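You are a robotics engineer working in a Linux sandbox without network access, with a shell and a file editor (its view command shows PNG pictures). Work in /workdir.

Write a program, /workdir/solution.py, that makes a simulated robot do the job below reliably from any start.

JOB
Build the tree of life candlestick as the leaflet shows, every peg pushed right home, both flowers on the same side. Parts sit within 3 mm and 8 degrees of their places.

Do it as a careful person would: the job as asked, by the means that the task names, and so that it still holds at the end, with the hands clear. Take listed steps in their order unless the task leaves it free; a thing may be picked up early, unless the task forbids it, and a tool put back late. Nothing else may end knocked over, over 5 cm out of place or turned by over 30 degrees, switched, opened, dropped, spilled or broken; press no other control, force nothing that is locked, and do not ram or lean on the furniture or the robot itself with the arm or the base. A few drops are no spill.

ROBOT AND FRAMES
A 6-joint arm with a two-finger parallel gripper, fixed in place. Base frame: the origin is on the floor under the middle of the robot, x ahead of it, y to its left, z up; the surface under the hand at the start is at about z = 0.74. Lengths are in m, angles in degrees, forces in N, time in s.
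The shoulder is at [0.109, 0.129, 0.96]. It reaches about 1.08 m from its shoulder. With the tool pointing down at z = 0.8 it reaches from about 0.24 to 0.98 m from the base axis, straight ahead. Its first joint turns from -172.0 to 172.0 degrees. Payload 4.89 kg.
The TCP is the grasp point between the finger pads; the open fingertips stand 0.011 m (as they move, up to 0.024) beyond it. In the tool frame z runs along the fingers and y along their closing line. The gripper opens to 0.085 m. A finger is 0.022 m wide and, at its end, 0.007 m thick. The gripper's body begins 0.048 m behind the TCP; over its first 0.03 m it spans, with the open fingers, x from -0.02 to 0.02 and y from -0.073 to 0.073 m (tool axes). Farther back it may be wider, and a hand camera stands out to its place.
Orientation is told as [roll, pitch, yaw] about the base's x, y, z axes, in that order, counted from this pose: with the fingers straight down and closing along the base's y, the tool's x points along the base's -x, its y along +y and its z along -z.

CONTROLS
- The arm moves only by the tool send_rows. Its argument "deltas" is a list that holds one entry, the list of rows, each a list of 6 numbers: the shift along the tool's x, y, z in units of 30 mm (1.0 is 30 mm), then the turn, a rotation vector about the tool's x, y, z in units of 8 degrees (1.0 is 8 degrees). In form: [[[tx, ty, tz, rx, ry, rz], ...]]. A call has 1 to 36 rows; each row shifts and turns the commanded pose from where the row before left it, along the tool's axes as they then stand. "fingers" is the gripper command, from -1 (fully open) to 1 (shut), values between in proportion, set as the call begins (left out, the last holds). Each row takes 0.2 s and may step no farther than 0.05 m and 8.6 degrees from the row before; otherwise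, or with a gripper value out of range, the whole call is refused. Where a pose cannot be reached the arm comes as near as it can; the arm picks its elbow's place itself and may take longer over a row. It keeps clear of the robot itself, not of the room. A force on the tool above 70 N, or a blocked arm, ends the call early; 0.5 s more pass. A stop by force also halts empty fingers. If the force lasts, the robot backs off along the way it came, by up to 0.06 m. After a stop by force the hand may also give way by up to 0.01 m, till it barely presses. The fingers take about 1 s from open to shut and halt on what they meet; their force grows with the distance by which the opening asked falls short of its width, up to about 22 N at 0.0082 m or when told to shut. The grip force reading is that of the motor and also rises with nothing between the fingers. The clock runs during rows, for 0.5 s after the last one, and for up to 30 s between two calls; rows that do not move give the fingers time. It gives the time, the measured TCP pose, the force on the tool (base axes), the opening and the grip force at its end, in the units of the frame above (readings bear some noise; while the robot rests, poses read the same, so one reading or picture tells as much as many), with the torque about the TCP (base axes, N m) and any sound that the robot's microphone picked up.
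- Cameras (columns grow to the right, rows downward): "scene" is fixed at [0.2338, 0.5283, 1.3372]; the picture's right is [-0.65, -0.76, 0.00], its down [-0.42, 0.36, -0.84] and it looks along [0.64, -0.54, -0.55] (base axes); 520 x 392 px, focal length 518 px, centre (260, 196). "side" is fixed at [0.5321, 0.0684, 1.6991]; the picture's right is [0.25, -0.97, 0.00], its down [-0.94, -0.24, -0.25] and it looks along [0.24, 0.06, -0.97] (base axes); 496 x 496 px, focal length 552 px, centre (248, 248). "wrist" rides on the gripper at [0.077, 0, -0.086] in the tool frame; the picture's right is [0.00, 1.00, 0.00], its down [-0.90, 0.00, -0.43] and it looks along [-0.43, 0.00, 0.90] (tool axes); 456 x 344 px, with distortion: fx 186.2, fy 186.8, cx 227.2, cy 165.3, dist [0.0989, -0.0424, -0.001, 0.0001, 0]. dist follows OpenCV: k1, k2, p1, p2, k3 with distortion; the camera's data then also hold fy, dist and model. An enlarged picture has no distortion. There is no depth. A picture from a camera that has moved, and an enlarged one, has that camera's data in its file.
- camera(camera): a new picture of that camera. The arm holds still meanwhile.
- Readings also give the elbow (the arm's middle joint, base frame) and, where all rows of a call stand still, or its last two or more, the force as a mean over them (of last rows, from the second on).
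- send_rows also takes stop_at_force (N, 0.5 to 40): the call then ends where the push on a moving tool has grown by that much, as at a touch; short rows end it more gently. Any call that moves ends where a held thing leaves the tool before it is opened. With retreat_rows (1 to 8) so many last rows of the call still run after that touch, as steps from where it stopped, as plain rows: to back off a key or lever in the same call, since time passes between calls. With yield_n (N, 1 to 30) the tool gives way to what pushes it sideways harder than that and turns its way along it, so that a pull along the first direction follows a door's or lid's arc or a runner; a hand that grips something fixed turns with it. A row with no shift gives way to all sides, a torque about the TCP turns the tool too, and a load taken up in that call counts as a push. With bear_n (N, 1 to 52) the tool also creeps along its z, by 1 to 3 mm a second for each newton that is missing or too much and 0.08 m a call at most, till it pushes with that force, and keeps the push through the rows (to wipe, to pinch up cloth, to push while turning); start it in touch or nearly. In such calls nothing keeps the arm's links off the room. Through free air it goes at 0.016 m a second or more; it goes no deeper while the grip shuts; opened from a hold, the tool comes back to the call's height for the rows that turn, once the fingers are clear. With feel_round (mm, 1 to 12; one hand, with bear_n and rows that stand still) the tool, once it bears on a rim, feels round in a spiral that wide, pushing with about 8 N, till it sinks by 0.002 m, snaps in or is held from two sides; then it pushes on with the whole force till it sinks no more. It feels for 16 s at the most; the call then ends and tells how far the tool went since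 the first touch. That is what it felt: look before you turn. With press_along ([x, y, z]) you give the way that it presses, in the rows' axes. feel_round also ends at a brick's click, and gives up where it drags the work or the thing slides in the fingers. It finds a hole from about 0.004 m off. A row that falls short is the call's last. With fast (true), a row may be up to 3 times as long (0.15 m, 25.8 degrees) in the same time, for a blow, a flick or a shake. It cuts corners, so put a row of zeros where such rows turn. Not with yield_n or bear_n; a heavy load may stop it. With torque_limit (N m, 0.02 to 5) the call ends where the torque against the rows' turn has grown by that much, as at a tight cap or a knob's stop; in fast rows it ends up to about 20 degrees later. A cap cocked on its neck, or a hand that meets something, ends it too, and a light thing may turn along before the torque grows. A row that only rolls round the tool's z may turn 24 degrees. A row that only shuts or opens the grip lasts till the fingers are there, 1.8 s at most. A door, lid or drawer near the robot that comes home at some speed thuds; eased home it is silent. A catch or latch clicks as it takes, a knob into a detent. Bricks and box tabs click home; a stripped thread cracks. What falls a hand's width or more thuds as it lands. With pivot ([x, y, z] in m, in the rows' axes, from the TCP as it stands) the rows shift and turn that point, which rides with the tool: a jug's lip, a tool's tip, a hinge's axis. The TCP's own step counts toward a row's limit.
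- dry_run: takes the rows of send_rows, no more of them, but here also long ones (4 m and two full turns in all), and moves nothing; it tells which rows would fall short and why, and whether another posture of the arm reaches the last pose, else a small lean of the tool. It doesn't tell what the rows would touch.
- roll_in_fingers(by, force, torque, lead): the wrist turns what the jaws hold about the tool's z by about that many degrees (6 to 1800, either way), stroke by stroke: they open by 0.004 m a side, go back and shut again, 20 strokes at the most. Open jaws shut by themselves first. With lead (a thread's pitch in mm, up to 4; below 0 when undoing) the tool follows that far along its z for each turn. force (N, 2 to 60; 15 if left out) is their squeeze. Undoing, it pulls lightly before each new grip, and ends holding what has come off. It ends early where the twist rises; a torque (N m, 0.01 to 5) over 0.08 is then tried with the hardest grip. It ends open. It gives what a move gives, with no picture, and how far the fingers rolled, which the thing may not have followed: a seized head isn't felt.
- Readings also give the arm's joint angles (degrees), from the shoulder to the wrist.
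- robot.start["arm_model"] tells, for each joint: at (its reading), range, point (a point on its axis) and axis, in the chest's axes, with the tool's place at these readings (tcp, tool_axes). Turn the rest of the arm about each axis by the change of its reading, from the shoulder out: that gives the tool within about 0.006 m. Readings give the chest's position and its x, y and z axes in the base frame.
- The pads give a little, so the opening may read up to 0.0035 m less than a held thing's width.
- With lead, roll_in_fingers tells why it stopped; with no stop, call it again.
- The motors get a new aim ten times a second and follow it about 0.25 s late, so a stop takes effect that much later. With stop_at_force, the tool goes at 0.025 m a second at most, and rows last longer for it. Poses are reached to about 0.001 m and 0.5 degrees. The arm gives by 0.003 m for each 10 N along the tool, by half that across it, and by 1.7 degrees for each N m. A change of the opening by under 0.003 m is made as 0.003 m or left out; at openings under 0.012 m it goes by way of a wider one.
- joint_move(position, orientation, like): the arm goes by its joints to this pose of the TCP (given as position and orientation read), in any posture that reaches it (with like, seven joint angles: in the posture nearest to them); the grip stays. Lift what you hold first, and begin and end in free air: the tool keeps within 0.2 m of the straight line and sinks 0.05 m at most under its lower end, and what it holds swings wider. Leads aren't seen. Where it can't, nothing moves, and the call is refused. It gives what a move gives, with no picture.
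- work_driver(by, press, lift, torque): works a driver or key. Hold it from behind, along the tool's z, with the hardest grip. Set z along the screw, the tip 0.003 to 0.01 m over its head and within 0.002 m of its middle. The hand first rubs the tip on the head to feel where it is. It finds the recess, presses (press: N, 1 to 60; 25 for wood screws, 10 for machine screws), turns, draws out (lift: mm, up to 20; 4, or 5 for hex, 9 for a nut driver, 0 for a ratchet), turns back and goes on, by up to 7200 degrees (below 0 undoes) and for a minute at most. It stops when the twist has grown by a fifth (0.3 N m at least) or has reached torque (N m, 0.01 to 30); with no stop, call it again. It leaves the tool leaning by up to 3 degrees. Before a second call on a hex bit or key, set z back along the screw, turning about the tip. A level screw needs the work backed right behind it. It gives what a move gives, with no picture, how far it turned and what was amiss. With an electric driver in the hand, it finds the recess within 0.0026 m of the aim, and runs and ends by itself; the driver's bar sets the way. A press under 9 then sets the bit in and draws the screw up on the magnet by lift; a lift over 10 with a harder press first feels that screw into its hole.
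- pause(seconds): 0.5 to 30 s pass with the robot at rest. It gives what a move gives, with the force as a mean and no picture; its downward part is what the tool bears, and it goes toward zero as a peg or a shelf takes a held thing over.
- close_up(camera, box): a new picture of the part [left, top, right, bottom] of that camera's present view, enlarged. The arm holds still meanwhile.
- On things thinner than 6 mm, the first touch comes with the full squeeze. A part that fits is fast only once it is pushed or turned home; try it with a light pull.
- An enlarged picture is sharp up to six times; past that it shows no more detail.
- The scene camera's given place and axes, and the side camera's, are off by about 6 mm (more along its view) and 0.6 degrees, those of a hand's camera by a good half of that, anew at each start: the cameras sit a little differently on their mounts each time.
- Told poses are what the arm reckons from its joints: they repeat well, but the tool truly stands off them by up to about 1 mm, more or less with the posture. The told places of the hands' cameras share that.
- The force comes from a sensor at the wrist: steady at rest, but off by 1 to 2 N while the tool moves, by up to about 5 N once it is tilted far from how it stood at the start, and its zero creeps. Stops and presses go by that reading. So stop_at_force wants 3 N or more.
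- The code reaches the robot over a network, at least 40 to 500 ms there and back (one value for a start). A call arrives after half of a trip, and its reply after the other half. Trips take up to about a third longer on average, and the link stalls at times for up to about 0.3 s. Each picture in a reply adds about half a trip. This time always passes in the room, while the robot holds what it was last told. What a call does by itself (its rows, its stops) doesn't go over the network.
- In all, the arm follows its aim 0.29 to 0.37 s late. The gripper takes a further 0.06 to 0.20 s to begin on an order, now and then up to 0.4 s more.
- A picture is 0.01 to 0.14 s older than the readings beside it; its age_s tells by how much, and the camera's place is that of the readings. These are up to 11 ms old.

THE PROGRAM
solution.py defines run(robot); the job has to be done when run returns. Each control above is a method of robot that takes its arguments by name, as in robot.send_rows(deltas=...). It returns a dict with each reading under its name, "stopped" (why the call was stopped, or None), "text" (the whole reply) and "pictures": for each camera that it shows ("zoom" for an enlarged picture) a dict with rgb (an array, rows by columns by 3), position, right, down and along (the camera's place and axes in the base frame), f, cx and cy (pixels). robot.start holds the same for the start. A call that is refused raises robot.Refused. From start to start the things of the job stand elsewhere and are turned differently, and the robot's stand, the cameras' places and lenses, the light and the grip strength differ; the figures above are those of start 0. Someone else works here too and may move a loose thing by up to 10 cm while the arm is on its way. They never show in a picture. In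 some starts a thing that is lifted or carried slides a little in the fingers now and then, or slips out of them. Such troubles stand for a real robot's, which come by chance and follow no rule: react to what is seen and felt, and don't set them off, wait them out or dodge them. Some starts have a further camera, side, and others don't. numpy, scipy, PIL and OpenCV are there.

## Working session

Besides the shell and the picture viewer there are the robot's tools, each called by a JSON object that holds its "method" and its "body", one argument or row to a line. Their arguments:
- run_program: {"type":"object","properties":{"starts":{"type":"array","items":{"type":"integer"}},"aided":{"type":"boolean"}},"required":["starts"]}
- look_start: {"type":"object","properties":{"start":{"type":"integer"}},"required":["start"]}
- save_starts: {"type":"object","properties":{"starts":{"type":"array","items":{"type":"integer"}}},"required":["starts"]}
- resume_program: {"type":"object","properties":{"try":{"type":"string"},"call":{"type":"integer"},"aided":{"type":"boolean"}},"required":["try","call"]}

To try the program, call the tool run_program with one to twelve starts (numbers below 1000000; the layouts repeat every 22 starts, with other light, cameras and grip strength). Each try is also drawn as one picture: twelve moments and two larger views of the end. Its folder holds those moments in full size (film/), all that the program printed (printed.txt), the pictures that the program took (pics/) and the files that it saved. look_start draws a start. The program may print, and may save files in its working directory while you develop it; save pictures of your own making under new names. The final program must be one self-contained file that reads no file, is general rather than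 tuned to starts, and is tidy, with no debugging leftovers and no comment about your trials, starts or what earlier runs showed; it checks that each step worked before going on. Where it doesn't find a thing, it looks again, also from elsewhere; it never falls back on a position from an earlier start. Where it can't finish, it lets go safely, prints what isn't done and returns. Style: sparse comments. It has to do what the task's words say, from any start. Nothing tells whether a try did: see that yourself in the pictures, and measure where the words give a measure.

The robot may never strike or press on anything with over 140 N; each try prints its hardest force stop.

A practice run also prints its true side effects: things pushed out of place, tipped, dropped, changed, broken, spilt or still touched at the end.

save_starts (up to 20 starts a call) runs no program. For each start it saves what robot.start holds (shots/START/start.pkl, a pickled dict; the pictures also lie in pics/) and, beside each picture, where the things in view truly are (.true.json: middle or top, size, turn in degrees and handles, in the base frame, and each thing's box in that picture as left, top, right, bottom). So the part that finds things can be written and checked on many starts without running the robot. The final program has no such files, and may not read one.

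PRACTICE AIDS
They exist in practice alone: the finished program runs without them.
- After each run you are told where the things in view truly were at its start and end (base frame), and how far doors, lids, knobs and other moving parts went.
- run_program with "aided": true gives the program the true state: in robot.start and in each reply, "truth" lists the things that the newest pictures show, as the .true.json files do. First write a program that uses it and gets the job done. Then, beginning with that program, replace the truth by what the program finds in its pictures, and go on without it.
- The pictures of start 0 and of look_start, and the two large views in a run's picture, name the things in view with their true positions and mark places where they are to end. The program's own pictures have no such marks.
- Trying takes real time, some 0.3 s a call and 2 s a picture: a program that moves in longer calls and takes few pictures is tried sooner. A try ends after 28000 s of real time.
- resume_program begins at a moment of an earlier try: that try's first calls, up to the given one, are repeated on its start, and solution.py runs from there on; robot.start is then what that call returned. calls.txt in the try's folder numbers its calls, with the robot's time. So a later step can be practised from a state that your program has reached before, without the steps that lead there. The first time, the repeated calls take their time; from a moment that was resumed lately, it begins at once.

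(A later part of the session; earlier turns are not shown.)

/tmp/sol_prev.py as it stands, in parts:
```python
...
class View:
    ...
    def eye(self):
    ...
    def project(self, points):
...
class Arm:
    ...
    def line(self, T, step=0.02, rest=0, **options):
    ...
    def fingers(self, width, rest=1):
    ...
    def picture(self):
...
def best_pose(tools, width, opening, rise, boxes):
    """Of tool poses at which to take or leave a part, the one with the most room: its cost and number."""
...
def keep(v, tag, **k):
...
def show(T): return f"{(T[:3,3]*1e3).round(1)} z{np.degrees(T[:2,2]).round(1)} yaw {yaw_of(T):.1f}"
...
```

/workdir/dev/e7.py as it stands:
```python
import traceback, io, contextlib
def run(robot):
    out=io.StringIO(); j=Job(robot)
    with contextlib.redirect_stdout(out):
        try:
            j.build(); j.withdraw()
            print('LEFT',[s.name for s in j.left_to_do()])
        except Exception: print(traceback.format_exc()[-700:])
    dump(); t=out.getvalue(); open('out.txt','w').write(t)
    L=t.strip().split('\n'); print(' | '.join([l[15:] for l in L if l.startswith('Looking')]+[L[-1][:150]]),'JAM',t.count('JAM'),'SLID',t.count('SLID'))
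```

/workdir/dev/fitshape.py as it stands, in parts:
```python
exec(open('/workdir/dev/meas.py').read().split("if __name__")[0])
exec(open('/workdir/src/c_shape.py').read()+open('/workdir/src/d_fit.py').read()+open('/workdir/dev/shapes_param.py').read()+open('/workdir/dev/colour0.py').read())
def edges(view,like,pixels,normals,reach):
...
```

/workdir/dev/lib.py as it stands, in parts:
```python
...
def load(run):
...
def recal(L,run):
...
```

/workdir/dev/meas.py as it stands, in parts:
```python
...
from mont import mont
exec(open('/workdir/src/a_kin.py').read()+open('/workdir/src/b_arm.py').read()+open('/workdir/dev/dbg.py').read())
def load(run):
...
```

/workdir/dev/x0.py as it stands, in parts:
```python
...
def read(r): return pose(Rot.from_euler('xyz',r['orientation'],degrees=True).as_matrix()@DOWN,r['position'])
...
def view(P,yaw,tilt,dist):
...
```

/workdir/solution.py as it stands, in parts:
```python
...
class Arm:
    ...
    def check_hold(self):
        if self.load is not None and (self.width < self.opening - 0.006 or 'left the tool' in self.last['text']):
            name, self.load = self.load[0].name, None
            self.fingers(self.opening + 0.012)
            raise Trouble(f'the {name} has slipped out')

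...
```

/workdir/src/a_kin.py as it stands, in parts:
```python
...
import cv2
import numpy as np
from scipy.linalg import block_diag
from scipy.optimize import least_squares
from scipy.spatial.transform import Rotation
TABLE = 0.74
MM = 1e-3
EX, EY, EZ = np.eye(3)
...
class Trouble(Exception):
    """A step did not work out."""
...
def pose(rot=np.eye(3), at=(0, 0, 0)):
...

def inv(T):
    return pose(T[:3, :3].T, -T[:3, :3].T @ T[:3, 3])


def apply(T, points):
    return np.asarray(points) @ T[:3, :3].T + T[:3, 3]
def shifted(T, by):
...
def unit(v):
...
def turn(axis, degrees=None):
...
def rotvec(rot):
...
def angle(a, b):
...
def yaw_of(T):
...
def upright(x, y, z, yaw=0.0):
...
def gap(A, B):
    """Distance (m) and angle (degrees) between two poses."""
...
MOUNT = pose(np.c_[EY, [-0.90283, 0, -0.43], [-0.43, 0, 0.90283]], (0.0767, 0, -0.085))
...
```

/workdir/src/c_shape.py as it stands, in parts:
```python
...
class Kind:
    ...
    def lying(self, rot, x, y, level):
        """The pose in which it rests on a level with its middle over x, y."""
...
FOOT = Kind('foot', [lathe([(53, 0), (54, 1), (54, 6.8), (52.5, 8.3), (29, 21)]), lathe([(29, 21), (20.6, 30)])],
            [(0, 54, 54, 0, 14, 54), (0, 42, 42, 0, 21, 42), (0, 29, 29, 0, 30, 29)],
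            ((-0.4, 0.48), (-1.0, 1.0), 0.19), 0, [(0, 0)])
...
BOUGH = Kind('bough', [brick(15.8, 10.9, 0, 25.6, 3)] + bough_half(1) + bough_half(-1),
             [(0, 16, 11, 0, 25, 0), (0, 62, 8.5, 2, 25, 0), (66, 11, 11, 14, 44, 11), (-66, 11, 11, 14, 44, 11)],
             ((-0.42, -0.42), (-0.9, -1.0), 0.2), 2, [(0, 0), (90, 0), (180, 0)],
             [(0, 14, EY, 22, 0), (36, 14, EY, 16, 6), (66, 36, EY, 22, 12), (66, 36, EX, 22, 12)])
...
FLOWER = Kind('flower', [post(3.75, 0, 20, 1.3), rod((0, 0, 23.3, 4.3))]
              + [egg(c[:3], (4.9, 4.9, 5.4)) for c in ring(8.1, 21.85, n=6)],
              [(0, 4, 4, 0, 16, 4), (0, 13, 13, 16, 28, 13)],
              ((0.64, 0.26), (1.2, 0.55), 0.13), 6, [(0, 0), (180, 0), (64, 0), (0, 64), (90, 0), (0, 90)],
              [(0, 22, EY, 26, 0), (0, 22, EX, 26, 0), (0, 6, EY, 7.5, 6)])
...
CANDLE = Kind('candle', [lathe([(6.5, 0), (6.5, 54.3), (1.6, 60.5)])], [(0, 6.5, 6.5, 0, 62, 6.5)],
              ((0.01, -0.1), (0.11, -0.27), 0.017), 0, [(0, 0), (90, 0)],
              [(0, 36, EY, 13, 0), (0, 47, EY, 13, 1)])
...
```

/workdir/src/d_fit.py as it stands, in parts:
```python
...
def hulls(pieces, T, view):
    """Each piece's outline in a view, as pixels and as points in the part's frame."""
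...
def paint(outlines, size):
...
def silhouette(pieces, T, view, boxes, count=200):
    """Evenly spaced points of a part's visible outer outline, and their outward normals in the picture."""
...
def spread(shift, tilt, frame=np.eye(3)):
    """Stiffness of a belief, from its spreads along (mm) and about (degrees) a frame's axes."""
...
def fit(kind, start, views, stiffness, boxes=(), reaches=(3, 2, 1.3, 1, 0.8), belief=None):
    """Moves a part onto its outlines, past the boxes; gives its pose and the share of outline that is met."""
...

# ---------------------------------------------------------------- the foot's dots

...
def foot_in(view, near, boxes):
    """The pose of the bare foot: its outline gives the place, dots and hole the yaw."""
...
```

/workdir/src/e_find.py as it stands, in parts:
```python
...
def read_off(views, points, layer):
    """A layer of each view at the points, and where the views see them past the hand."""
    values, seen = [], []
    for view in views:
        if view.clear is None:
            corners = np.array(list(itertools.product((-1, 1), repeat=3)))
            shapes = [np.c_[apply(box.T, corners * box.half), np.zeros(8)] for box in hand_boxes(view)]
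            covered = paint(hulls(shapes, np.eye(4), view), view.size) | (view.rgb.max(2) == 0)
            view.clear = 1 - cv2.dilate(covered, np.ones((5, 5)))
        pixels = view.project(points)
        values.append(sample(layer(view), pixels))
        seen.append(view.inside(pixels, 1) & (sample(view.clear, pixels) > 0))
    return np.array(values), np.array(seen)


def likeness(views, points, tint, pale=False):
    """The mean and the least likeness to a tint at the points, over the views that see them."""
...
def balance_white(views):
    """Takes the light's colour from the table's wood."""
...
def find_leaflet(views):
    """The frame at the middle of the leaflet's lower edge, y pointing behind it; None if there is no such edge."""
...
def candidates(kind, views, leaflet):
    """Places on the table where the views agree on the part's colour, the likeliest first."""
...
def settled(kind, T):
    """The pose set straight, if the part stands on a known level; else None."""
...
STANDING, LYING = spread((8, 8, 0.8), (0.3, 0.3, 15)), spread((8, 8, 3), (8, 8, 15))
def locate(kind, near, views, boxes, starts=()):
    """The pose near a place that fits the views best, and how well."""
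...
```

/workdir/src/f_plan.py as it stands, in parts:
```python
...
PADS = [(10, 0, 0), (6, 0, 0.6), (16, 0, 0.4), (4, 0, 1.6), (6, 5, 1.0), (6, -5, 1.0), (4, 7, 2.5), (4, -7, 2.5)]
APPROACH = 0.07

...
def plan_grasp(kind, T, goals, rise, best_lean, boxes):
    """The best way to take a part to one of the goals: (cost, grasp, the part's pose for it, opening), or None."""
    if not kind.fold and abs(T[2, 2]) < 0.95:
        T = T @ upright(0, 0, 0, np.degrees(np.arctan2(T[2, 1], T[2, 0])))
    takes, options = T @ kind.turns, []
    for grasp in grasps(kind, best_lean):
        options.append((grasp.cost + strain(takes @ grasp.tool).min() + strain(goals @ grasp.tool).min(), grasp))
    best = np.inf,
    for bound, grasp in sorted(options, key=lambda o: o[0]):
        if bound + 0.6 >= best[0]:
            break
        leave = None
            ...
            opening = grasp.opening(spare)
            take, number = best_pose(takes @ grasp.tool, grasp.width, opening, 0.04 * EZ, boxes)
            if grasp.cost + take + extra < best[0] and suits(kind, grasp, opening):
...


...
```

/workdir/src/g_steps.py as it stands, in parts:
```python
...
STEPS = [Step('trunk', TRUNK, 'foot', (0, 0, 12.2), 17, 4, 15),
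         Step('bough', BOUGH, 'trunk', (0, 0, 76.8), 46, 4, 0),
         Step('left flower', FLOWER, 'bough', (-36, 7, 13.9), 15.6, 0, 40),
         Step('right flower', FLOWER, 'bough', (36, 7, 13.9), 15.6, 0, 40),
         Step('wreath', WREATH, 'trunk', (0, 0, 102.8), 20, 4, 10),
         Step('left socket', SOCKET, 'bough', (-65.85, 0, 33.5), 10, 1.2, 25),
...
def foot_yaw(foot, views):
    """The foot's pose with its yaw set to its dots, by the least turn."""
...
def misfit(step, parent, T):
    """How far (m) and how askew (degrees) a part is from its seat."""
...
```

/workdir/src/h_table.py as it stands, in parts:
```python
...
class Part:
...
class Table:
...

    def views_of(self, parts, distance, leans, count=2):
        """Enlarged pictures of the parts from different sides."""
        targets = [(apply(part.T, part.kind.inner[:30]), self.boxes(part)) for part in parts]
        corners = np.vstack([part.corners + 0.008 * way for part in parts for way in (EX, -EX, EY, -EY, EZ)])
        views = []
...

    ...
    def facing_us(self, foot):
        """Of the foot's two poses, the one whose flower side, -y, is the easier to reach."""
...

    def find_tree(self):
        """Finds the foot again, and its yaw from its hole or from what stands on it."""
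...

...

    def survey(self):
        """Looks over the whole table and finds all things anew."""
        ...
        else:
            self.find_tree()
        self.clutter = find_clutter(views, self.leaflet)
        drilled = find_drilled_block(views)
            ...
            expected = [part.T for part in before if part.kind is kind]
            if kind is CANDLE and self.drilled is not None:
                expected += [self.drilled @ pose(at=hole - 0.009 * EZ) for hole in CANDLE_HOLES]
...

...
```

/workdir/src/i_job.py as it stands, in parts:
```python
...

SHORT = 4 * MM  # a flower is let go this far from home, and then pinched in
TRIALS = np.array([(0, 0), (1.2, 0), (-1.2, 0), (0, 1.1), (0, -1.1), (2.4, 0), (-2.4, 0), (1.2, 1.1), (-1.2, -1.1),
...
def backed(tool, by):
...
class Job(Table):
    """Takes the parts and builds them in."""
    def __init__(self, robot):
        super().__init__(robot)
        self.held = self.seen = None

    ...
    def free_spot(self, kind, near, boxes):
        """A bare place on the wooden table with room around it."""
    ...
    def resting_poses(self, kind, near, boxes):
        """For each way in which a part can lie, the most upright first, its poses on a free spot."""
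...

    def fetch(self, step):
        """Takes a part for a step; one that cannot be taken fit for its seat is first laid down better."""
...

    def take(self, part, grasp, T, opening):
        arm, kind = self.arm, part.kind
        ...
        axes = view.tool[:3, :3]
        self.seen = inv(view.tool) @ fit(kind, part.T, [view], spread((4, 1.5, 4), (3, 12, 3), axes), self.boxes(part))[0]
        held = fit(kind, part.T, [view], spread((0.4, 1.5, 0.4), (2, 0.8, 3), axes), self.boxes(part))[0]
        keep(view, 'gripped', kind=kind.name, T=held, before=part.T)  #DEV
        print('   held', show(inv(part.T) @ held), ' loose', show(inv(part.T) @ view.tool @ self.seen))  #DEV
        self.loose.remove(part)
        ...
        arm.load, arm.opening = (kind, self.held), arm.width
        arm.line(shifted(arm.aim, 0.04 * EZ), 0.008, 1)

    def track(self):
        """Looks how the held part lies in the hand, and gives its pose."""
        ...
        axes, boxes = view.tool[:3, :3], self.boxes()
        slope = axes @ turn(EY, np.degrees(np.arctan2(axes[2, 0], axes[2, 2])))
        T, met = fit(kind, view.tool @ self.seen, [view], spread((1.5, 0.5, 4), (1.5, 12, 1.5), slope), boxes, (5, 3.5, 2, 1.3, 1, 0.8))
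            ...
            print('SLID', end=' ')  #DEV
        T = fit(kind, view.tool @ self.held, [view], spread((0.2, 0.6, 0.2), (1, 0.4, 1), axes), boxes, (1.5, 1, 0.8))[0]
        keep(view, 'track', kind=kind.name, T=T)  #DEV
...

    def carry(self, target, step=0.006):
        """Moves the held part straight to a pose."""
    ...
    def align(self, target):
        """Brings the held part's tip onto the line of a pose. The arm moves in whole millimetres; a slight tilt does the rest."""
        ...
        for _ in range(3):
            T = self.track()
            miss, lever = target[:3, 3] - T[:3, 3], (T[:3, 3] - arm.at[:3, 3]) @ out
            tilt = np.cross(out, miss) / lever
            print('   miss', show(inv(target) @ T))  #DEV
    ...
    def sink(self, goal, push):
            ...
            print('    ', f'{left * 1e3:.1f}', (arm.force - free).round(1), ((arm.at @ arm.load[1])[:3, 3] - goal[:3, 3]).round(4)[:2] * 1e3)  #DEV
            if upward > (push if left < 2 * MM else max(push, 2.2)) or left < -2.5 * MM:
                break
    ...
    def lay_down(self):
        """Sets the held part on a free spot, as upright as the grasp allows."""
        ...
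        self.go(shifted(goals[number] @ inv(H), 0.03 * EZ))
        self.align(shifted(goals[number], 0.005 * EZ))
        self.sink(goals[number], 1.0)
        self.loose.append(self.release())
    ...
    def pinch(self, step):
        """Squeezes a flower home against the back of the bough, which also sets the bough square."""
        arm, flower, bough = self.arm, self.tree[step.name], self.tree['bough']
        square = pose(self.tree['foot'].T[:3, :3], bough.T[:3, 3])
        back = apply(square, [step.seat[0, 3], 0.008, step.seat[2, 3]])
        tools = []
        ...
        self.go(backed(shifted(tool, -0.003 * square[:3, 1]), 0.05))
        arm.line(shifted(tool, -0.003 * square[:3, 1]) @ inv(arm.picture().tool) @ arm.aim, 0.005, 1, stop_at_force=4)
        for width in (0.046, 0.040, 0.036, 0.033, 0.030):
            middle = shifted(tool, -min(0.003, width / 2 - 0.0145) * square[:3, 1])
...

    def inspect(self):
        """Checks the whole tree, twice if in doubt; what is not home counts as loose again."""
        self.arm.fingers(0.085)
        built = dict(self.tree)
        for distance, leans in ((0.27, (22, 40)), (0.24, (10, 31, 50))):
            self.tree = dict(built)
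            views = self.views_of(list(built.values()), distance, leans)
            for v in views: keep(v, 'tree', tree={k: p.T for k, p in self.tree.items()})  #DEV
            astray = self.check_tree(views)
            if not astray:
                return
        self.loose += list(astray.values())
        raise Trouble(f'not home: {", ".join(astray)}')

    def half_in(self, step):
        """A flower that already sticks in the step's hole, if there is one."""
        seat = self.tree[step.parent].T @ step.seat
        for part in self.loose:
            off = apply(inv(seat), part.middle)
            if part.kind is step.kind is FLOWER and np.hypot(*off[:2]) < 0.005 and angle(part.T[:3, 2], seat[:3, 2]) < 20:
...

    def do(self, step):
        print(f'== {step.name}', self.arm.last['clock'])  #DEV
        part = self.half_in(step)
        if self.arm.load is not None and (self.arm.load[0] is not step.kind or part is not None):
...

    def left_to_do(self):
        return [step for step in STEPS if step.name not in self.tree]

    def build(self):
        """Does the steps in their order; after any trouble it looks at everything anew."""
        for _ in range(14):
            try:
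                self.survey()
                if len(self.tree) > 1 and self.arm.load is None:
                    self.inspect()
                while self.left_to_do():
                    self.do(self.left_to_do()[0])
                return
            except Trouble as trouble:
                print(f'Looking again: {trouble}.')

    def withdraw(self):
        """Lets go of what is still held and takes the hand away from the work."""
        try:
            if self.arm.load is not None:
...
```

View /workdir/view/a.png

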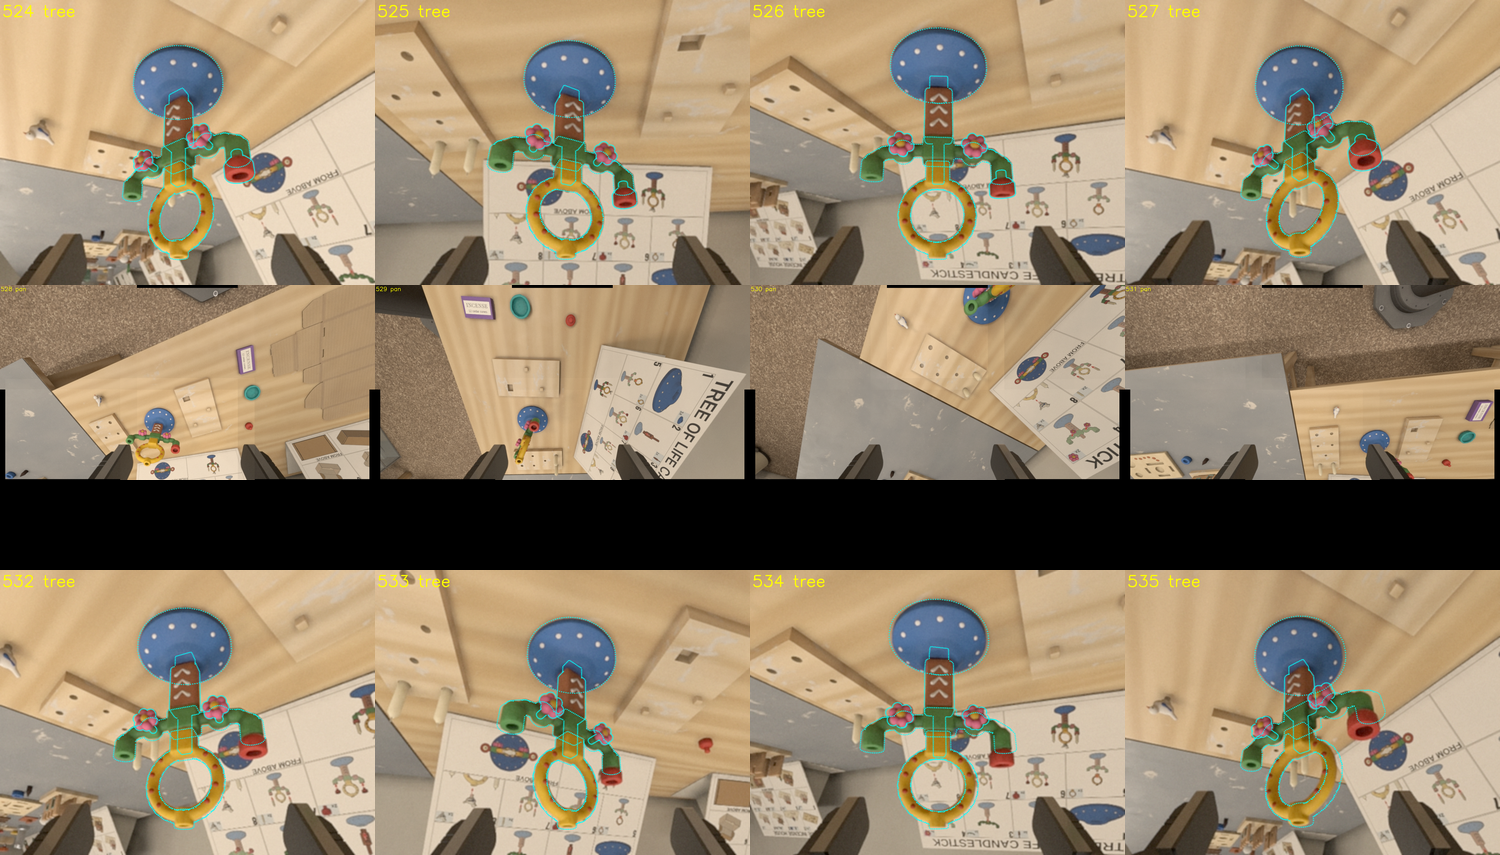

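```bash
cd /workdir && cat > dev/t_track.py <<'EOF'
exec(open('/workdir/dev/lib.py').read())
def seeming(kind,T,U,view):
    points,normals=silhouette(kind.pieces,T,view,[])
    if len(points)<8: return 9
    off=((view.project(apply(U@inv(T),points))-view.project(points))*normals).sum(1)
    return np.percentile(np.abs(off),90)*np.linalg.norm(T[:3,3]-view.eye)/view.f[0]*1e3
for run in sys.argv[1:]:
    L=load(run)
    if run=='022_start3': print('orthonormality',[float('%.0e'%abs(l['tree']['foot'][:3,:3]@l['tree']['foot'][:3,:3].T-np.eye(3)).max()) for l in L if l['tag']=='tree'][::4])
    L=L[:165]; recal(L,run); loc=[];app=[]
    for i,l in enumerate(L):
        v=l['v']; tag=l['tag']
        if tag not in('locate','approach','gripped','track'): continue
        kind=globals()[l['kind'].upper()]
        if tag=='locate':
            loc=loc[-1:]+[v]; app=[]; T0=l['T']
        if tag=='approach':
            if not app:
                T,met=fit(kind,T0,loc,LYING); S=settled(kind,T)
                if S is not None: T,met=fit(kind,S,loc,STANDING,(),(1.5,1,.8))
                P=T; print(run,i,kind.name,show(T),round(met,2))
            app.append(v); P,met=fit(kind,P,app,spread(1,(.3,.3,2)),belief=T)
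        if tag=='gripped':
            ax=v.tool[:3,:3]; held=inv(v.tool)@fit(kind,P,[v],spread((.4,1.5,.4),(2,.8,3),ax))[0]; n=0
            # same yaw as logged
        if tag=='track':
            n+=1
            if n>3: continue
            ax=v.tool[:3,:3]; slope=ax@turn(EY,np.degrees(np.arctan2(ax[2,0],ax[2,2])))
            T,met=fit(kind,v.tool@held,[v],spread((1.5,.5,4),(1.5,12,1.5),slope),(),(5,3.5,2,1.3,1,.8))
            U,m2=fit(kind,v.tool@held,[v],spread((.2,.6,.2),(1,.4,1),ax),(),(1.5,1,.8))
            mid=apply(held,kind.middle); sight=unit(mid-MOUNT[:3,3])
            def d(T):
                c=inv(v.tool)@T@inv(held); dr=apply(c,mid)-mid
                return f'across {np.cross(dr,sight)[1]*1e3:5.2f} y {dr[1]*1e3:5.2f} along {dr@sight*1e3:5.2f} rot {np.degrees(rotvec(c[:3,:3])).round(1)}'
            print(f'   {i} seem {seeming(kind,T,v.tool@held,v):.2f} loose {met:.2f}',d(T),f'| tight {m2:.2f}',d(U))
EOF
python3 dev/t_track.py 022_start3 022_start0 022_start1 017_start8 | cut -c1-190
```

```text
orthonormality [2e-16, 4e-15, 4e-14, 1e-12, 3e-11, 2e-09, 2e-07, 2e-05, 0.001, 0.04]
022_start3 12 trunk [580.4 319.4 739.4] z[ 0.2 -0. ] yaw 60.5 0.91
   16 seem 0.36 loose 1.00 across  0.37 y -0.16 along  0.02 rot [0.3 0.1 0.2] | tight 1.00 across  0.06 y -0.12 along  0.01 rot [ 0.2 -0.1 -0. ]
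   20 seem 0.17 loose 1.00 across  0.25 y -0.04 along  0.26 rot [0.1 0.3 0.2] | tight 1.00 across  0.04 y -0.02 along  0.01 rot [ 0.1 -0.   0. ]
   21 seem 0.19 loose 1.00 across  0.22 y -0.04 along  0.26 rot [0.2 0.3 0.1] | tight 1.00 across  0.05 y -0.02 along  0.00 rot [ 0.1  0.  -0.1]
022_start3 29 bough [583.  227.8 761. ] z[0.1 0. ] yaw 42.3 0.96
   33 seem 0.15 loose 0.99 across -0.10 y -0.02 along  0.37 rot [0.3 0.5 0. ] | tight 0.99 across  0.03 y -0.18 along  0.02 rot [ 0.1 -0.   0.2]
   37 seem 0.16 loose 0.99 across  0.02 y  0.05 along  0.20 rot [ 0.3  0.7 -0. ] | tight 0.99 across  0.02 y  0.03 along  0.01 rot [0.2 0.  0. ]
   38 seem 0.13 loose 0.99 across  0.03 y  0.03 along  0.11 rot [0.4 0.4 0. ] | tight 0.99 across  0.01 y  0.00 along  0.01 rot [0.2 0.  0. ]
022_start3 44 flower [ 812.1 -163.1  738.6] z[ 0.  -0.1] yaw 12.2 0.91
   48 seem 0.32 loose 0.92 across -0.22 y -0.00 along -1.16 rot [-0.  -0.2  0.3] | tight 0.91 across -0.16 y -0.01 along -0.01 rot [-0.1 -0.   0.2]
   52 seem 0.35 loose 0.92 across -0.23 y  0.04 along -1.31 rot [-0.  -0.5  0.5] | tight 0.90 across -0.17 y  0.03 along -0.01 rot [-0.1 -0.   0.3]
   53 seem 0.33 loose 0.93 across -0.22 y  0.05 along -1.18 rot [-0.1 -0.5  0.4] | tight 0.91 across -0.17 y  0.02 along -0.01 rot [-0.1 -0.   0.3]
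022_start3 65 flower [822.2  57.  738.8] z[-0. -0.] yaw 38.8 0.92
   69 seem 0.23 loose 0.93 across -0.17 y  0.02 along -0.61 rot [ 0.1 -0.1 -0.2] | tight 0.92 across -0.13 y  0.01 along -0.01 rot [ 0.1 -0.  -0.2]
   73 seem 0.24 loose 0.96 across -0.18 y  0.04 along -0.64 rot [ 0.1 -0.3 -0.1] | tight 0.93 across -0.13 y  0.04 along -0.01 rot [ 0.1 -0.  -0.1]
   74 seem 0.21 loose 0.94 across -0.16 y  0.04 along -0.58 rot [ 0.1 -0.3 -0.1] | tight 0.93 across -0.13 y  0.04 along -0.01 rot [ 0.1 -0.  -0.1]
022_start3 84 wreath [652.8 213.3 761.3] z[0. 0.] yaw 42.3 0.92
   88 seem 2.18 loose 0.91 across -0.27 y  0.08 along  0.35 rot [-0.  -3.2  0.3] | tight 0.61 across  0.17 y  0.14 along  0.04 rot [ 0.2 -0.2  0.2]
   92 seem 2.11 loose 0.91 across -0.27 y  0.09 along  0.15 rot [-0.  -3.2  0.1] | tight 0.70 across  0.09 y  0.28 along  0.06 rot [ 0.4 -0.3  0.4]
   93 seem 2.01 loose 0.91 across -0.29 y  0.08 along  0.20 rot [-0.1 -3.1  0. ] | tight 0.69 across  0.11 y  0.28 along  0.05 rot [ 0.3 -0.3  0.4]
022_start3 122 socket [602.1 -51.6 739.5] z[ 0. -0.] yaw 5.2 0.95
   126 seem 0.93 loose 1.00 across  0.57 y  0.01 along -1.14 rot [ 0.5 -2.  -0.2] | tight 1.00 across  0.51 y -0.02 along -0.03 rot [ 0.4 -0.2 -0.1]
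   130 seem 0.90 loose 0.99 across  0.55 y  0.02 along -1.08 rot [ 0.5 -2.  -0.2] | tight 1.00 across  0.51 y  0.02 along -0.03 rot [ 0.4 -0.2 -0.1]
   131 seem 0.86 loose 1.00 across  0.52 y  0.02 along -1.33 rot [ 0.5 -1.4 -0.2] | tight 1.00 across  0.48 y  0.06 along -0.02 rot [ 0.2 -0.2 -0. ]
022_start3 139 socket [749.9 207.1 739.1] z[ 0. -0.] yaw 7.7 1.0
022_start3 151 socket [794.1 214.7 765.1] z[ 0.  -0.1] yaw -0.5 0.92
   155 seem 0.12 loose 0.98 across  0.02 y  0.03 along  0.57 rot [-0.2 -0.2 -0.2] | tight 0.96 across  0.02 y  0.03 along  0.01 rot [-0.2 -0.1 -0.1]
   156 seem 0.17 loose 0.93 across  0.07 y  0.06 along  0.57 rot [-0.1 -0.2 -0.1] | tight 0.91 across  0.06 y  0.05 along  0.01 rot [-0.2 -0.  -0. ]
   157 seem 0.18 loose 0.98 across  0.08 y  0.04 along  0.64 rot [-0.1 -0.2 -0.1] | tight 0.89 across  0.05 y  0.01 along  0.01 rot [-0. -0. -0.]
022_start3 160 socket [590.8 400.5 765. ] z[ 0.  -0.1] yaw 170.1 0.96
   164 seem 0.24 loose 0.92 across -0.23 y  0.05 along  0.04 rot [-0.4  0.4  0. ] | tight 0.93 across -0.08 y  0.04 along  0.00 rot [-0.2  0.   0. ]
022_start0 12 trunk [518.5 147.8 739.5] z[0.1 0. ] yaw 68.0 0.93
   16 seem 0.20 loose 1.00 across  0.13 y -0.02 along  0.12 rot [ 0.1 -0.1 -0.1] | tight 1.00 across  0.04 y -0.02 along  0.00 rot [ 0.1 -0.1 -0.1]
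   20 seem 0.18 loose 0.98 across  0.11 y  0.06 along  0.03 rot [ 0.   0.1 -0.1] | tight 0.98 across  0.03 y  0.06 along -0.00 rot [ 0.  -0.  -0.1]
   21 seem 0.16 loose 1.00 across  0.12 y  0.05 along  0.16 rot [ 0.   0.2 -0.2] | tight 1.00 across  0.01 y  0.04 along -0.00 rot [ 0.   0.  -0.1]
022_start0 27 bough [656.1 247.1 761.1] z[0.1 0. ] yaw 48.6 0.97
   31 seem 0.18 loose 0.99 across  0.04 y -0.02 along  0.09 rot [-0.2  0.8 -0. ] | tight 0.99 across -0.02 y -0.01 along -0.02 rot [-0.1  0.1  0. ]
   35 seem 0.20 loose 0.99 across -0.05 y -0.01 along  0.25 rot [-0.2  0.8 -0. ] | tight 0.99 across -0.03 y -0.02 along -0.00 rot [-0.1  0.1 -0. ]
   36 seem 0.20 loose 0.99 across -0.07 y -0.02 along  0.26 rot [-0.1  0.8 -0. ] | tight 0.99 across -0.03 y -0.02 along -0.00 rot [-0.1  0.1 -0. ]
022_start0 42 flower [850.7  45.3 739. ] z[ 0.1 -0.1] yaw 46.6 0.91
   46 seem 0.19 loose 0.89 across -0.08 y  0.05 along  0.89 rot [-0.2 -0.5  0. ] | tight 0.90 across -0.10 y  0.07 along  0.02 rot [-0. -0.  0.]
   50 seem 0.21 loose 0.88 across -0.09 y  0.07 along  0.89 rot [-0.1 -0.3  0.1] | tight 0.89 across -0.10 y  0.08 along  0.02 rot [-0.1 -0.   0.1]
   51 seem 0.21 loose 0.87 across -0.08 y  0.05 along  1.12 rot [-0.  -0.4  0.1] | tight 0.89 across -0.10 y  0.08 along  0.02 rot [-0.  -0.   0.1]
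022_start1 12 trunk [710.4 -34.  739.7] z[-0.3 -0.1] yaw 150.0 1.0
   16 seem 0.21 loose 0.99 across  0.06 y -0.08 along -0.08 rot [ 0.  -0.4  0.2] | tight 1.00 across  0.06 y -0.07 along  0.01 rot [-0.  -0.1  0.1]
   20 seem 0.27 loose 0.99 across  0.09 y -0.03 along -0.05 rot [-0.1  0.4  0.1] | tight 0.99 across -0.00 y -0.04 along -0.01 rot [-0.1  0.1  0.1]
   21 seem 0.31 loose 1.00 across  0.07 y -0.05 along -0.04 rot [-0.1  0.2  0.2] | tight 0.99 across  0.00 y -0.06 along -0.01 rot [-0.1  0.1  0.2]
022_start1 29 bough [563.9 188.  762. ] z[0.1 0.1] yaw 69.3 0.98
   33 seem 0.19 loose 0.99 across -0.18 y -0.11 along  0.23 rot [0.  0.2 0.1] | tight 0.99 across -0.03 y -0.12 along -0.00 rot [0. 0. 0.]
   37 seem 0.19 loose 0.99 across -0.27 y -0.10 along  0.26 rot [-0.1  0.   0. ] | tight 0.99 across -0.04 y -0.10 along -0.01 rot [-0.  0.  0.]
   38 seem 0.20 loose 0.99 across -0.26 y -0.11 along  0.26 rot [-0.   0.1  0. ] | tight 0.99 across -0.05 y -0.11 along -0.01 rot [-0.  0.  0.]
022_start1 46 flower [ 705.2 -155.6  739.4] z[0. 0.] yaw -5.6 0.85
   50 seem 0.09 loose 0.94 across -0.00 y  0.07 along -0.31 rot [-0.1  0.2 -0. ] | tight 0.94 across  0.02 y  0.08 along -0.01 rot [-0. -0. -0.]
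   53 seem 0.11 loose 0.93 across  0.00 y  0.07 along -0.47 rot [-0.1 -0.2 -0. ] | tight 0.93 across  0.02 y  0.07 along -0.01 rot [-0. -0. -0.]
   54 seem 0.10 loose 0.93 across  0.01 y  0.07 along -0.41 rot [-0.1 -0.  -0.1] | tight 0.93 across  0.02 y  0.07 along -0.01 rot [-0. -0. -0.]
017_start8 12 trunk [ 786.4 -130.8  738.5] z[-0.1 -0.1] yaw 59.1 0.94
   16 seem 0.24 loose 1.00 across  0.11 y -0.01 along  0.18 rot [ 0.  -0.2  0.3] | tight 1.00 across  0.03 y -0.01 along  0.01 rot [ 0.  -0.1  0.2]
   20 seem 0.16 loose 1.00 across  0.06 y -0.01 along  0.45 rot [-0.   0.3  0.3] | tight 1.00 across -0.00 y -0.01 along  0.00 rot [-0.   0.   0.2]
   21 seem 0.15 loose 1.00 across  0.04 y  0.01 along  0.55 rot [-0.   0.4  0.3] | tight 1.00 across -0.01 y  0.01 along  0.00 rot [-0.   0.1  0.2]
017_start8 33 bough [612.6  87.9 761. ] z[-0.1 -0.1] yaw 40.5 0.98
   37 seem 3.14 loose 1.00 across -3.06 y  0.08 along  1.63 rot [ 0.2  0.4 -0.2] | tight 0.87 across -0.34 y -0.02 along -0.15 rot [ 0.3 -1.1 -0.2]
   41 seem 3.22 loose 1.00 across -3.09 y  0.09 along  1.84 rot [ 0.1  0.2 -0.1] | tight 0.74 across -0.11 y  0.04 along -0.06 rot [ 0.1 -0.3 -0.1]
   42 seem 3.20 loose 1.00 across -3.08 y  0.10 along  1.75 rot [ 0.1  0.2 -0.1] | tight 0.79 across -0.16 y  0.03 along -0.09 rot [ 0.2 -0.4 -0.1]
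017_start8 54 flower [ 756.5 -196.3  738. ] z[-0.1 -0. ] yaw 25.7 0.99
017_start8 63 flower [ 827.  -231.5  738. ] z[ 0.1 -0.1] yaw 7.6 0.97
   67 seem 0.12 loose 0.94 across -0.04 y -0.04 along -0.72 rot [ 0.1 -0.5  0.1] | tight 0.93 across -0.03 y -0.02 along -0.01 rot [ 0. -0.  0.]
   71 seem 0.11 loose 0.94 across -0.04 y -0.05 along -0.70 rot [ 0.1 -0.4  0.1] | tight 0.93 across -0.02 y -0.03 along -0.01 rot [ 0. -0.  0.]
   72 seem 0.11 loose 0.94 across -0.03 y -0.05 along -0.65 rot [ 0.  -0.4  0.1] | tight 0.93 across -0.02 y -0.03 along -0.01 rot [ 0. -0.  0.]
017_start8 86 flower [ 802.8 -189.6  741.7] z[50.5  7.1] yaw 93.1 0.96
   90 seem 0.18 loose 0.97 across -0.05 y -0.04 along -0.66 rot [0.  1.6 0.1] | tight 0.98 across -0.02 y -0.02 along -0.01 rot [-0.  0.  0.]
   94 seem 0.14 loose 0.98 across -0.03 y -0.04 along -0.66 rot [0.  1.2 0.1] | tight 0.99 across -0.00 y -0.02 along -0.01 rot [-0.  0.  0.]
   95 seem 0.17 loose 0.95 across -0.02 y -0.04 along -0.34 rot [0.1 1.7 0.1] | tight 0.96 across  0.00 y -0.02 along -0.01 rot [-0.  0.  0.]
```

```bash
cd /workdir && python3 - <<'EOF'
def sub(path,old,new,cnt=1):
    s=open(path).read(); assert s.count(old)>=1,(path,old); open(path,'w').write(s.replace(old,new) if cnt==0 else s.replace(old,new,cnt))
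def between(path,a,b,new):
    s=open(path).read(); i=s.index(a); j=s.index(b,i) if b else len(s); open(path,'w').write(s[:i]+new+s[j:])
sub('src/a_kin.py',"def inv(T):\n    return pose(T[:3, :3].T, -T[:3, :3].T @ T[:3, 3])\n\n\n","")
sub('src/a_kin.py',"import numpy as np\n","import numpy as np\nfrom numpy.linalg import inv\n")
sub('src/b_arm.py',"(self.width < self.opening - 0.006 or","(self.width < max(self.opening - 0.006, 0.003) or")
sub('src/e_find.py',"""            covered = paint(hulls(shapes, np.eye(4), view), view.size) | (view.rgb.max(2) == 0)
""","""            outlines = hulls(shapes, np.eye(4), view)
            if view.load is not None:
                outlines += hulls(view.load[0].pieces, view.tool @ view.load[1], view)
            covered = paint(outlines, view.size) | (view.rgb.max(2) == 0)
""")
sub('src/d_fit.py',"# ---------------------------------------------------------------- the foot's dots",'''def seeming_move(kind, T, before, view):
    """How far (m) a part's outline has moved in a view since it had another pose."""
    points, normals = silhouette(kind.pieces, T, view, [])
    if not len(points):
        return 0.0
    moves = ((view.project(points) - view.project(apply(before @ inv(T), points))) * normals).sum(1)
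    return np.percentile(np.abs(moves), 90) * np.linalg.norm(T[:3, 3] - view.eye) / view.f[0]


# ---------------------------------------------------------------- the foot's dots''')
sub('src/f_plan.py',"APPROACH = 0.07","APPROACH, LIFT = 0.07, 0.06")
sub('src/f_plan.py',"0.04 * EZ, boxes)","LIFT * EZ, boxes)")

between('src/h_table.py',"    def find_tree(self):","    def survey(self):",'''    def seats(self, foot):
        """Where the built parts belong for a pose of the foot."""
        poses = {'foot': foot}
        for step in STEPS:
            if step.name in self.tree:
                poses[step.name] = poses[step.parent] @ step.seat
        return poses

    def fit_foot(self, views, places):
        """Finds the foot where it was or at other places, and its yaw from its dots and what stands on it."""
        foot = self.tree['foot']
        for near in [foot.T[:3, 3], *places]:
            T, met = fit(FOOT, pose(foot.T[:3, :3], near), views, spread((30, 30, 0.5), 0.02),
                         self.boxes(*self.tree.values()), (15, 10, 6, 3, 1.5, 1, 0.8))
            if met > 0.45:
                break
        else:
            raise Trouble('the foot is not where it was')
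        T = foot_yaw(upright(*T[:3, 3], yaw_of(T)), views)
        if len(self.tree) > 1:
            def colour_met(F):
                return sum(likeness(views, apply(seat, self.tree[name].kind.inner), self.tree[name].kind.tint)[0].mean()
                           for name, seat in self.seats(F).items() if name != 'foot') - gap(F, foot.T)[1] / 1500
            print('  foot', f'{met:.2f}', np.array([colour_met(T @ upright(0, 0, 0, 30 * k)) for k in range(12)]).round(2))  #DEV
            T = max((T @ upright(0, 0, 0, 30 * k) for k in range(12)), key=colour_met)
        elif gap(T, foot.T)[0] > 0.003:
            foot.T = T
            T = foot_in(self.views_of([foot], 0.27, (0,), 1)[0], T, [])
            if T is None:
                del self.tree['foot']
                raise Trouble('the hole in the foot is not seen')
            T = self.facing_us(T)
        for name, seat in self.seats(T).items():
            self.tree[name].T = seat

    def fit_tree(self, views, places=()):
        """Fits the built parts to the views from the foot up; gives the names of those that are not home."""
        self.fit_foot(views, places)
        astray = []
        note = []  #DEV
        for step in STEPS:
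            if step.name not in self.tree:
                continue
            part, parent = self.tree[step.name], self.tree[step.parent]
            seat = parent.T @ step.seat
            stiffness = spread(2.5, (3, 3, 3 if step.kind.fold == 2 else 12), seat[:3, :3])
            fits = [fit(step.kind, seat @ upright(0, 0, 0, yaw), views, stiffness, self.boxes(part), (5, 3.5, 2, 1.3, 1, 0.8))
                    for yaw in {FLOWER: (0, 20, 40), BOUGH: (0, 5, -5)}.get(step.kind, (0,))]
            T, met = max(fits, key=lambda result: result[1])
            part.T = T if met > 0.4 else seat
            off, askew = misfit(step, parent.T, T)
            note.append(f'{step.name} {met:.2f} {((apply(inv(seat), part.middle) - step.kind.middle) * 1e3).round(1)} {askew:.1f} yaw {yaw_of(inv(seat) @ T):.1f}')  #DEV
            if met < 0.4 or off > 0.0026 or askew > 7.5 or step.parent in astray:
                astray.append(step.name)
        print('  check', show(self.tree['foot'].T), '\\n     '.join([''] + note))  #DEV
        return astray

    def look_at_tree(self, distance=0.27, leans=(22, 40)):
        views = self.views_of(list(self.tree.values()), distance, leans)
        astray = self.fit_tree(views)
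        for v in views: keep(v, 'tree', tree={k: p.T for k, p in self.tree.items()})  #DEV
        return astray

    def left_to_do(self):
        return [step for step in STEPS if step.name not in self.tree]

''')
sub('src/h_table.py',"            self.find_tree()\n","            self.fit_tree(views, candidates(FOOT, views, self.leaflet)[:2])\n")
sub('src/h_table.py',"""            if kind is CANDLE and self.drilled""","""            expected += [self.tree[step.parent].T @ step.seat for step in self.left_to_do()[:1] if step.kind is kind]
            if kind is CANDLE and self.drilled""")

J='src/i_job.py'
sub(J,"        self.held = self.seen = None","        self.held = None")
between(J,"    def fetch(self, step):","    def take(self",'''    def locate_closely(self, kind):
        """A loose part as seen from near by: a known one, or else one at a place that has its colour."""
        known = sorted((part for part in self.loose if part.kind is kind), key=lambda part: -part.T[2, 2])
        options = known[:1] or [Part(kind, kind.lying(np.eye(3), x, y, TABLE))
                                for x, y, _ in candidates(kind, self.overview, self.leaflet)[:3]]
        for part in options:
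            views = self.views_of([part], max(0.17, 2.8 * kind.radius), (15, 32), margin=0.008 if known else 0.03)
            T, met = locate(kind, part.middle, views, self.boxes(part), [part.T])
            for v in views: keep(v, 'locate', kind=kind.name, T=T, start=part.T)  #DEV
            if met > 0.55:
                print('  locate', show(T), f'met {met:.2f} moved {(T[:3, 3] - part.T[:3, 3]) * 1e3}')  #DEV
                part.T = T
                self.loose += [] if known else [part]
                return part
        raise Trouble(f'the {kind.name} is not where it was' if known else f'no {kind.name} is found')

    def fetch(self, step):
        """Takes a part for a step; one that cannot be taken fit for its seat is first laid down better."""
        kind = step.kind
        for _ in range(4):
            part = self.locate_closely(kind)
            goals, boxes = self.goals(step), self.boxes(part)
            plan = plan_grasp(kind, part.T, goals, (step.depth + 0.015) * goals[0][:3, 2], step.lean, boxes)
            if plan is not None:
                return self.take(part, *plan[1:])
            for goals in self.resting_poses(kind, part.middle, boxes):
                plan = plan_grasp(kind, part.T, goals, 0.03 * EZ, step.lean, boxes)
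                if plan is not None:
                    break
            else:
                raise Trouble(f'the {kind.name} cannot be gripped where it is')
            self.take(part, *plan[1:])
            self.lay_down()
        raise Trouble(f'the {kind.name} does not come to lie well')

''')
sub('src/h_table.py',"def views_of(self, parts, distance, leans, count=2):","def views_of(self, parts, distance, leans, count=2, margin=0.008):")
sub('src/h_table.py',"part.corners + 0.008 * way","part.corners + margin * way")
sub(J,"        self.seen = inv(view.tool) @ fit(kind, part.T, [view], spread((4, 1.5, 4), (3, 12, 3), axes), self.boxes(part))[0]\n","")
sub(J,", ' loose', show(inv(part.T) @ view.tool @ self.seen))",")")
sub(J,"shifted(arm.aim, 0.04 * EZ), 0.008, 1)","shifted(arm.aim, LIFT * EZ), 0.008, 1)")
between(J,"        slope = axes @","        T = fit(kind, view.tool @ self.held, [view], spread((0.2",'''        before = view.tool @ self.held
        T, met = fit(kind, before, [view], spread((3, 0.5, 3), (1.5, 12, 1.5), axes), boxes, (6, 4.5, 3, 2, 1.3, 1, 0.8))
        drift = apply(T, kind.middle) - apply(before, kind.middle)
        print('   track', f'met {met:.2f} seem {seeming_move(kind, T, before, view) * 1e3:.2f}', (axes.T @ drift * 1e3).round(1), np.degrees(rotvec(axes.T @ T[:3, :3] @ before[:3, :3].T @ axes)).round(1), end=' ')  #DEV
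        if seeming_move(kind, T, before, view) > 0.65 * MM or np.linalg.norm(drift) > 2.2 * MM:
            self.held = inv(view.tool) @ T
            print('SLID', end=' ')  #DEV
''')
sub(J,"or left < -2.5 * MM:","or left < -(0.5 + push / 2) * MM:")
sub(J,"        self.align(shifted(goals[number], 0.005 * EZ))\n","        self.track()\n        self.carry(shifted(goals[number], 0.006 * EZ))\n")
sub(J,"""        arm, flower, bough = self.arm, self.tree[step.name], self.tree['bough']
""","""        arm, flower, bough = self.arm, self.tree[step.name], self.tree['bough']
        self.look_at_tree()
""")
sub(J,"""        arm.line(shifted(tool, -0.003 * square[:3, 1]) @ inv(arm.picture().tool) @ arm.aim, 0.005, 1, stop_at_force=4)
""","""        if not arm.line(shifted(tool, -0.003 * square[:3, 1]) @ inv(arm.picture().tool) @ arm.aim, 0.005, 1, stop_at_force=4):
            arm.line(backed(arm.aim, 0.05))
            raise Trouble(f'the hand met something on its way to the {step.name}')
""")
between(J,"    def inspect(self):","    def do(self",'''    def inspect(self):
        """Checks the whole tree, twice if in doubt; what is not home counts as loose again."""
        self.arm.fingers(0.085)
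        astray = self.look_at_tree() and self.look_at_tree(0.24, (10, 31, 50))
        if astray:
            self.loose += [self.tree.pop(name) for name in astray]
            raise Trouble(f'not home: {", ".join(astray)}')

    def already_in(self, step):
        """A loose part that sits in the step's seat, or a flower that sticks in its hole, if there is one."""
        parent = self.tree[step.parent].T
        for part in self.loose:
            if part.kind is step.kind:
                off, askew = misfit(step, parent, part.T)
                if (off < 0.014 and askew < 20) if step.kind is FLOWER else (off < 0.002 and askew < 5):
                    return part
        return None

''')
sub(J,"self.half_in(step)","self.already_in(step)")
between(J,"    def left_to_do(self):","    def withdraw",'''    def build(self):
        """Does the steps in their order; after any trouble it looks at everything anew."""
        setbacks = []
        while setbacks.count(len(self.tree)) < PATIENCE and len(setbacks) < 4 * PATIENCE:
            try:
                self.survey()
                if len(self.tree) > 1 and self.arm.load is None:
                    self.inspect()
                while self.left_to_do():
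                    self.do(self.left_to_do()[0])
                return
            except Trouble as trouble:
                print(f'Looking again: {trouble}.')
                setbacks.append(len(self.tree))

''')
sub(J,"SHORT = 4 * MM","PATIENCE = 6  # setbacks at one step before giving up\nSHORT = 4 * MM")
EOF
sed -i 's/^def run(robot):/PATIENCE=3\ndef run(robot):/' dev/e7.py; cat dev/t_plan.py
```

```text
exec(open('/workdir/dev/lib.py').read())
s=int(sys.argv[1]); L=load(f'015_start{s}'); V=[l['v'] for l in L if l['tag']=='pan']; me=inv(L[-1]['v'].told)@L[-1]['v'].camera
for v in V: v.camera=v.told@me
class R: start=pickle.load(open(f'/workdir/shots/{s}/start.pkl','rb'))
j=Job(R); j.overview=V; balance_white(V); j.leaflet=find_leaflet(V); j.tree['foot']=Part(FOOT,j.facing_us(L[-1]['foot'])); j.look_over=lambda:None
j.survey()
for step in STEPS:
    part=[p for p in j.loose if p.kind is step.kind][0]; g=j.goals(step); t=time.time()
    vp=viewpoints([(apply(part.T,part.kind.inner[:30]),j.boxes(part))],max(.17,2.8*part.kind.radius),(15,32),j.arm.aim,j.balls(),j.boxes(),4)
    p=plan_grasp(step.kind,part.T,g,(step.depth+.015)*g[0][:3,2],step.lean,j.boxes(part))
    if p is None: print(step.name,'NONE',time.time()-t)
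    else:
        G=p[1].tool; print(step.name,f'views {len(vp)} cost {p[0]:.1f} own {p[1].cost:.1f} lean {np.degrees(np.arctan2(-G[2,0],-G[2,2])):.0f} w {p[1].width*1e3:.0f} open {p[3]*1e3:.0f}',(G[:3,3]*1e3).round(),f'{time.time()-t:.1f}s')
    j.loose.remove(part); j.tree[step.name]=Part(step.kind,j.tree[step.parent].T@step.seat)
```

```bash
cd /workdir && cat > dev/t_regrasp.py <<'EOF'
exec(open('/workdir/dev/lib.py').read())
s=int(sys.argv[1]); L=load(f'015_start{s}'); V=[l['v'] for l in L if l['tag']=='pan']; me=inv(L[-1]['v'].told)@L[-1]['v'].camera
for v in V: v.camera=v.told@me
class R: start=pickle.load(open(f'/workdir/shots/{s}/start.pkl','rb'))
j=Job(R); j.overview=V; balance_white(V); j.leaflet=find_leaflet(V); j.tree['foot']=Part(FOOT,j.facing_us(L[-1]['foot'])); j.look_over=lambda:None
with open('/dev/null','w') as f:
    import contextlib
    with contextlib.redirect_stdout(f): j.survey()
def lean(G): return f'lean {np.degrees(np.arctan2(-G.tool[2,0],-G.tool[2,2])):.0f} w {G.width*1e3:.0f}'
rng=np.random.default_rng(s)
for step in STEPS:
    kind=step.kind; part=[p for p in j.loose if p.kind is kind][0]; g=j.goals(step); boxes=j.boxes(part)
    if 'right' not in step.name:
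      for rest in kind.rests[1:]:
        x,y,_=j.free_spot(kind,part.middle,boxes); T=kind.lying(turn(EZ,rng.uniform(0,360))@rest,x,y,TABLE); out=[f'{step.name} tilt {angle(T[:3,2],EZ):.0f}']; t=time.time()
        for _ in range(3):
            p=plan_grasp(kind,T,g,(step.depth+.015)*g[0][:3,2],step.lean,boxes)
            if p is not None: out.append('OK '+lean(p[1])+f' cost {p[0]:.0f}'); break
            for goals in j.resting_poses(kind,part.middle,boxes):
                p=plan_grasp(kind,T,goals,.03*EZ,step.lean,boxes)
                if p is not None: break
            else: out.append('STUCK'); break
            H=inv(p[1].tool)
            for goals in j.resting_poses(kind,part.middle,boxes):
                if not kind.fold: goals=(goals[:,None]@kind.turns).reshape(-1,4,4)
                c,n=best_pose(goals@inv(H),p[1].width,p[1].width+.009,.03*EZ,boxes)
                if np.isfinite(c): break
            T=goals[n]; out.append(f'{lean(p[1])} -> tilt {angle(T[:3,2],EZ):.0f}')
        print(' | '.join(out),f'{time.time()-t:.0f}s')
    j.loose.remove(part); j.tree[step.name]=Part(kind,j.tree[step.parent].T@step.seat)
EOF
python3 dev/t_regrasp.py 3 > /tmp/a.txt 2>&1 & python3 dev/t_regrasp.py 2 > /tmp/b.txt 2>&1; wait; cat /tmp/a.txt /tmp/b.txt
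```

```text
trunk tilt 90 | OK lean 40 w 30 cost 9 2s
trunk tilt 90 | OK lean 50 w 20 cost 6 0s
bough tilt 90 | OK lean 30 w 22 cost 21 5s
bough tilt 180 | lean 180 w 22 -> tilt 180 | lean 180 w 22 -> tilt 180 | lean 180 w 22 -> tilt 180 48s
left flower tilt 180 | lean -140 w 8 -> tilt 90 | OK lean 80 w 26 cost 9 28s
left flower tilt 64 | OK lean 60 w 26 cost 9 6s
left flower tilt 64 | OK lean 50 w 26 cost 9 5s
left flower tilt 90 | OK lean 80 w 26 cost 11 5s
left flower tilt 90 | OK lean 80 w 26 cost 9 6s
wreath tilt 90 | OK lean 40 w 76 cost 7 1s
left socket tilt 180 | lean 180 w 26 -> tilt 180 | lean 180 w 26 -> tilt 180 | lean 180 w 26 -> tilt 180 66s
left socket tilt 90 | OK lean 50 w 26 cost 8 2s
left socket tilt 55 | OK lean 30 w 26 cost 5 3s
left candle tilt 90 | OK lean 40 w 13 cost 10 5s
bird tilt 80 | OK lean 30 w 39 cost 15 1s
bird tilt 80 | OK lean 60 w 39 cost 14 2s
bird tilt 105 | lean 60 w 39 -> tilt 80 | OK lean 30 w 39 cost 14 7s
bird tilt 105 | OK lean 60 w 39 cost 18 1s
trunk tilt 90 | OK lean 40 w 30 cost 8 1s
trunk tilt 90 | OK lean 40 w 20 cost 5 1s
bough tilt 90 | OK lean -40 w 22 cost 21 1s
bough tilt 180 | lean 180 w 22 -> tilt 180 | lean 180 w 22 -> tilt 180 | lean 180 w 22 -> tilt 180 42s
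left flower tilt 180 | lean -140 w 8 -> tilt 90 | OK lean 80 w 26 cost 8 30s
left flower tilt 64 | OK lean -70 w 26 cost 10 3s
left flower tilt 64 | OK lean 60 w 26 cost 7 4s
left flower tilt 90 | OK lean 80 w 26 cost 9 5s
left flower tilt 90 | OK lean 80 w 26 cost 8 6s
wreath tilt 90 | OK lean 50 w 76 cost 8 1s
left socket tilt 180 | lean 180 w 26 -> tilt 180 | lean 180 w 26 -> tilt 180 | lean 180 w 26 -> tilt 180 66s
left socket tilt 90 | OK lean 40 w 26 cost 7 2s
left socket tilt 55 | OK lean 30 w 26 cost 5 3s
left candle tilt 90 | OK lean -60 w 13 cost 13 5s
bird tilt 80 | lean 80 w 39 -> tilt 80 | OK lean 20 w 39 cost 11 9s
bird tilt 80 | OK lean 40 w 39 cost 12 1s
bird tilt 105 | lean 40 w 39 -> tilt 0 | OK lean 10 w 16 cost 3 4s
bird tilt 105 | OK lean 70 w 39 cost 18 1s
```

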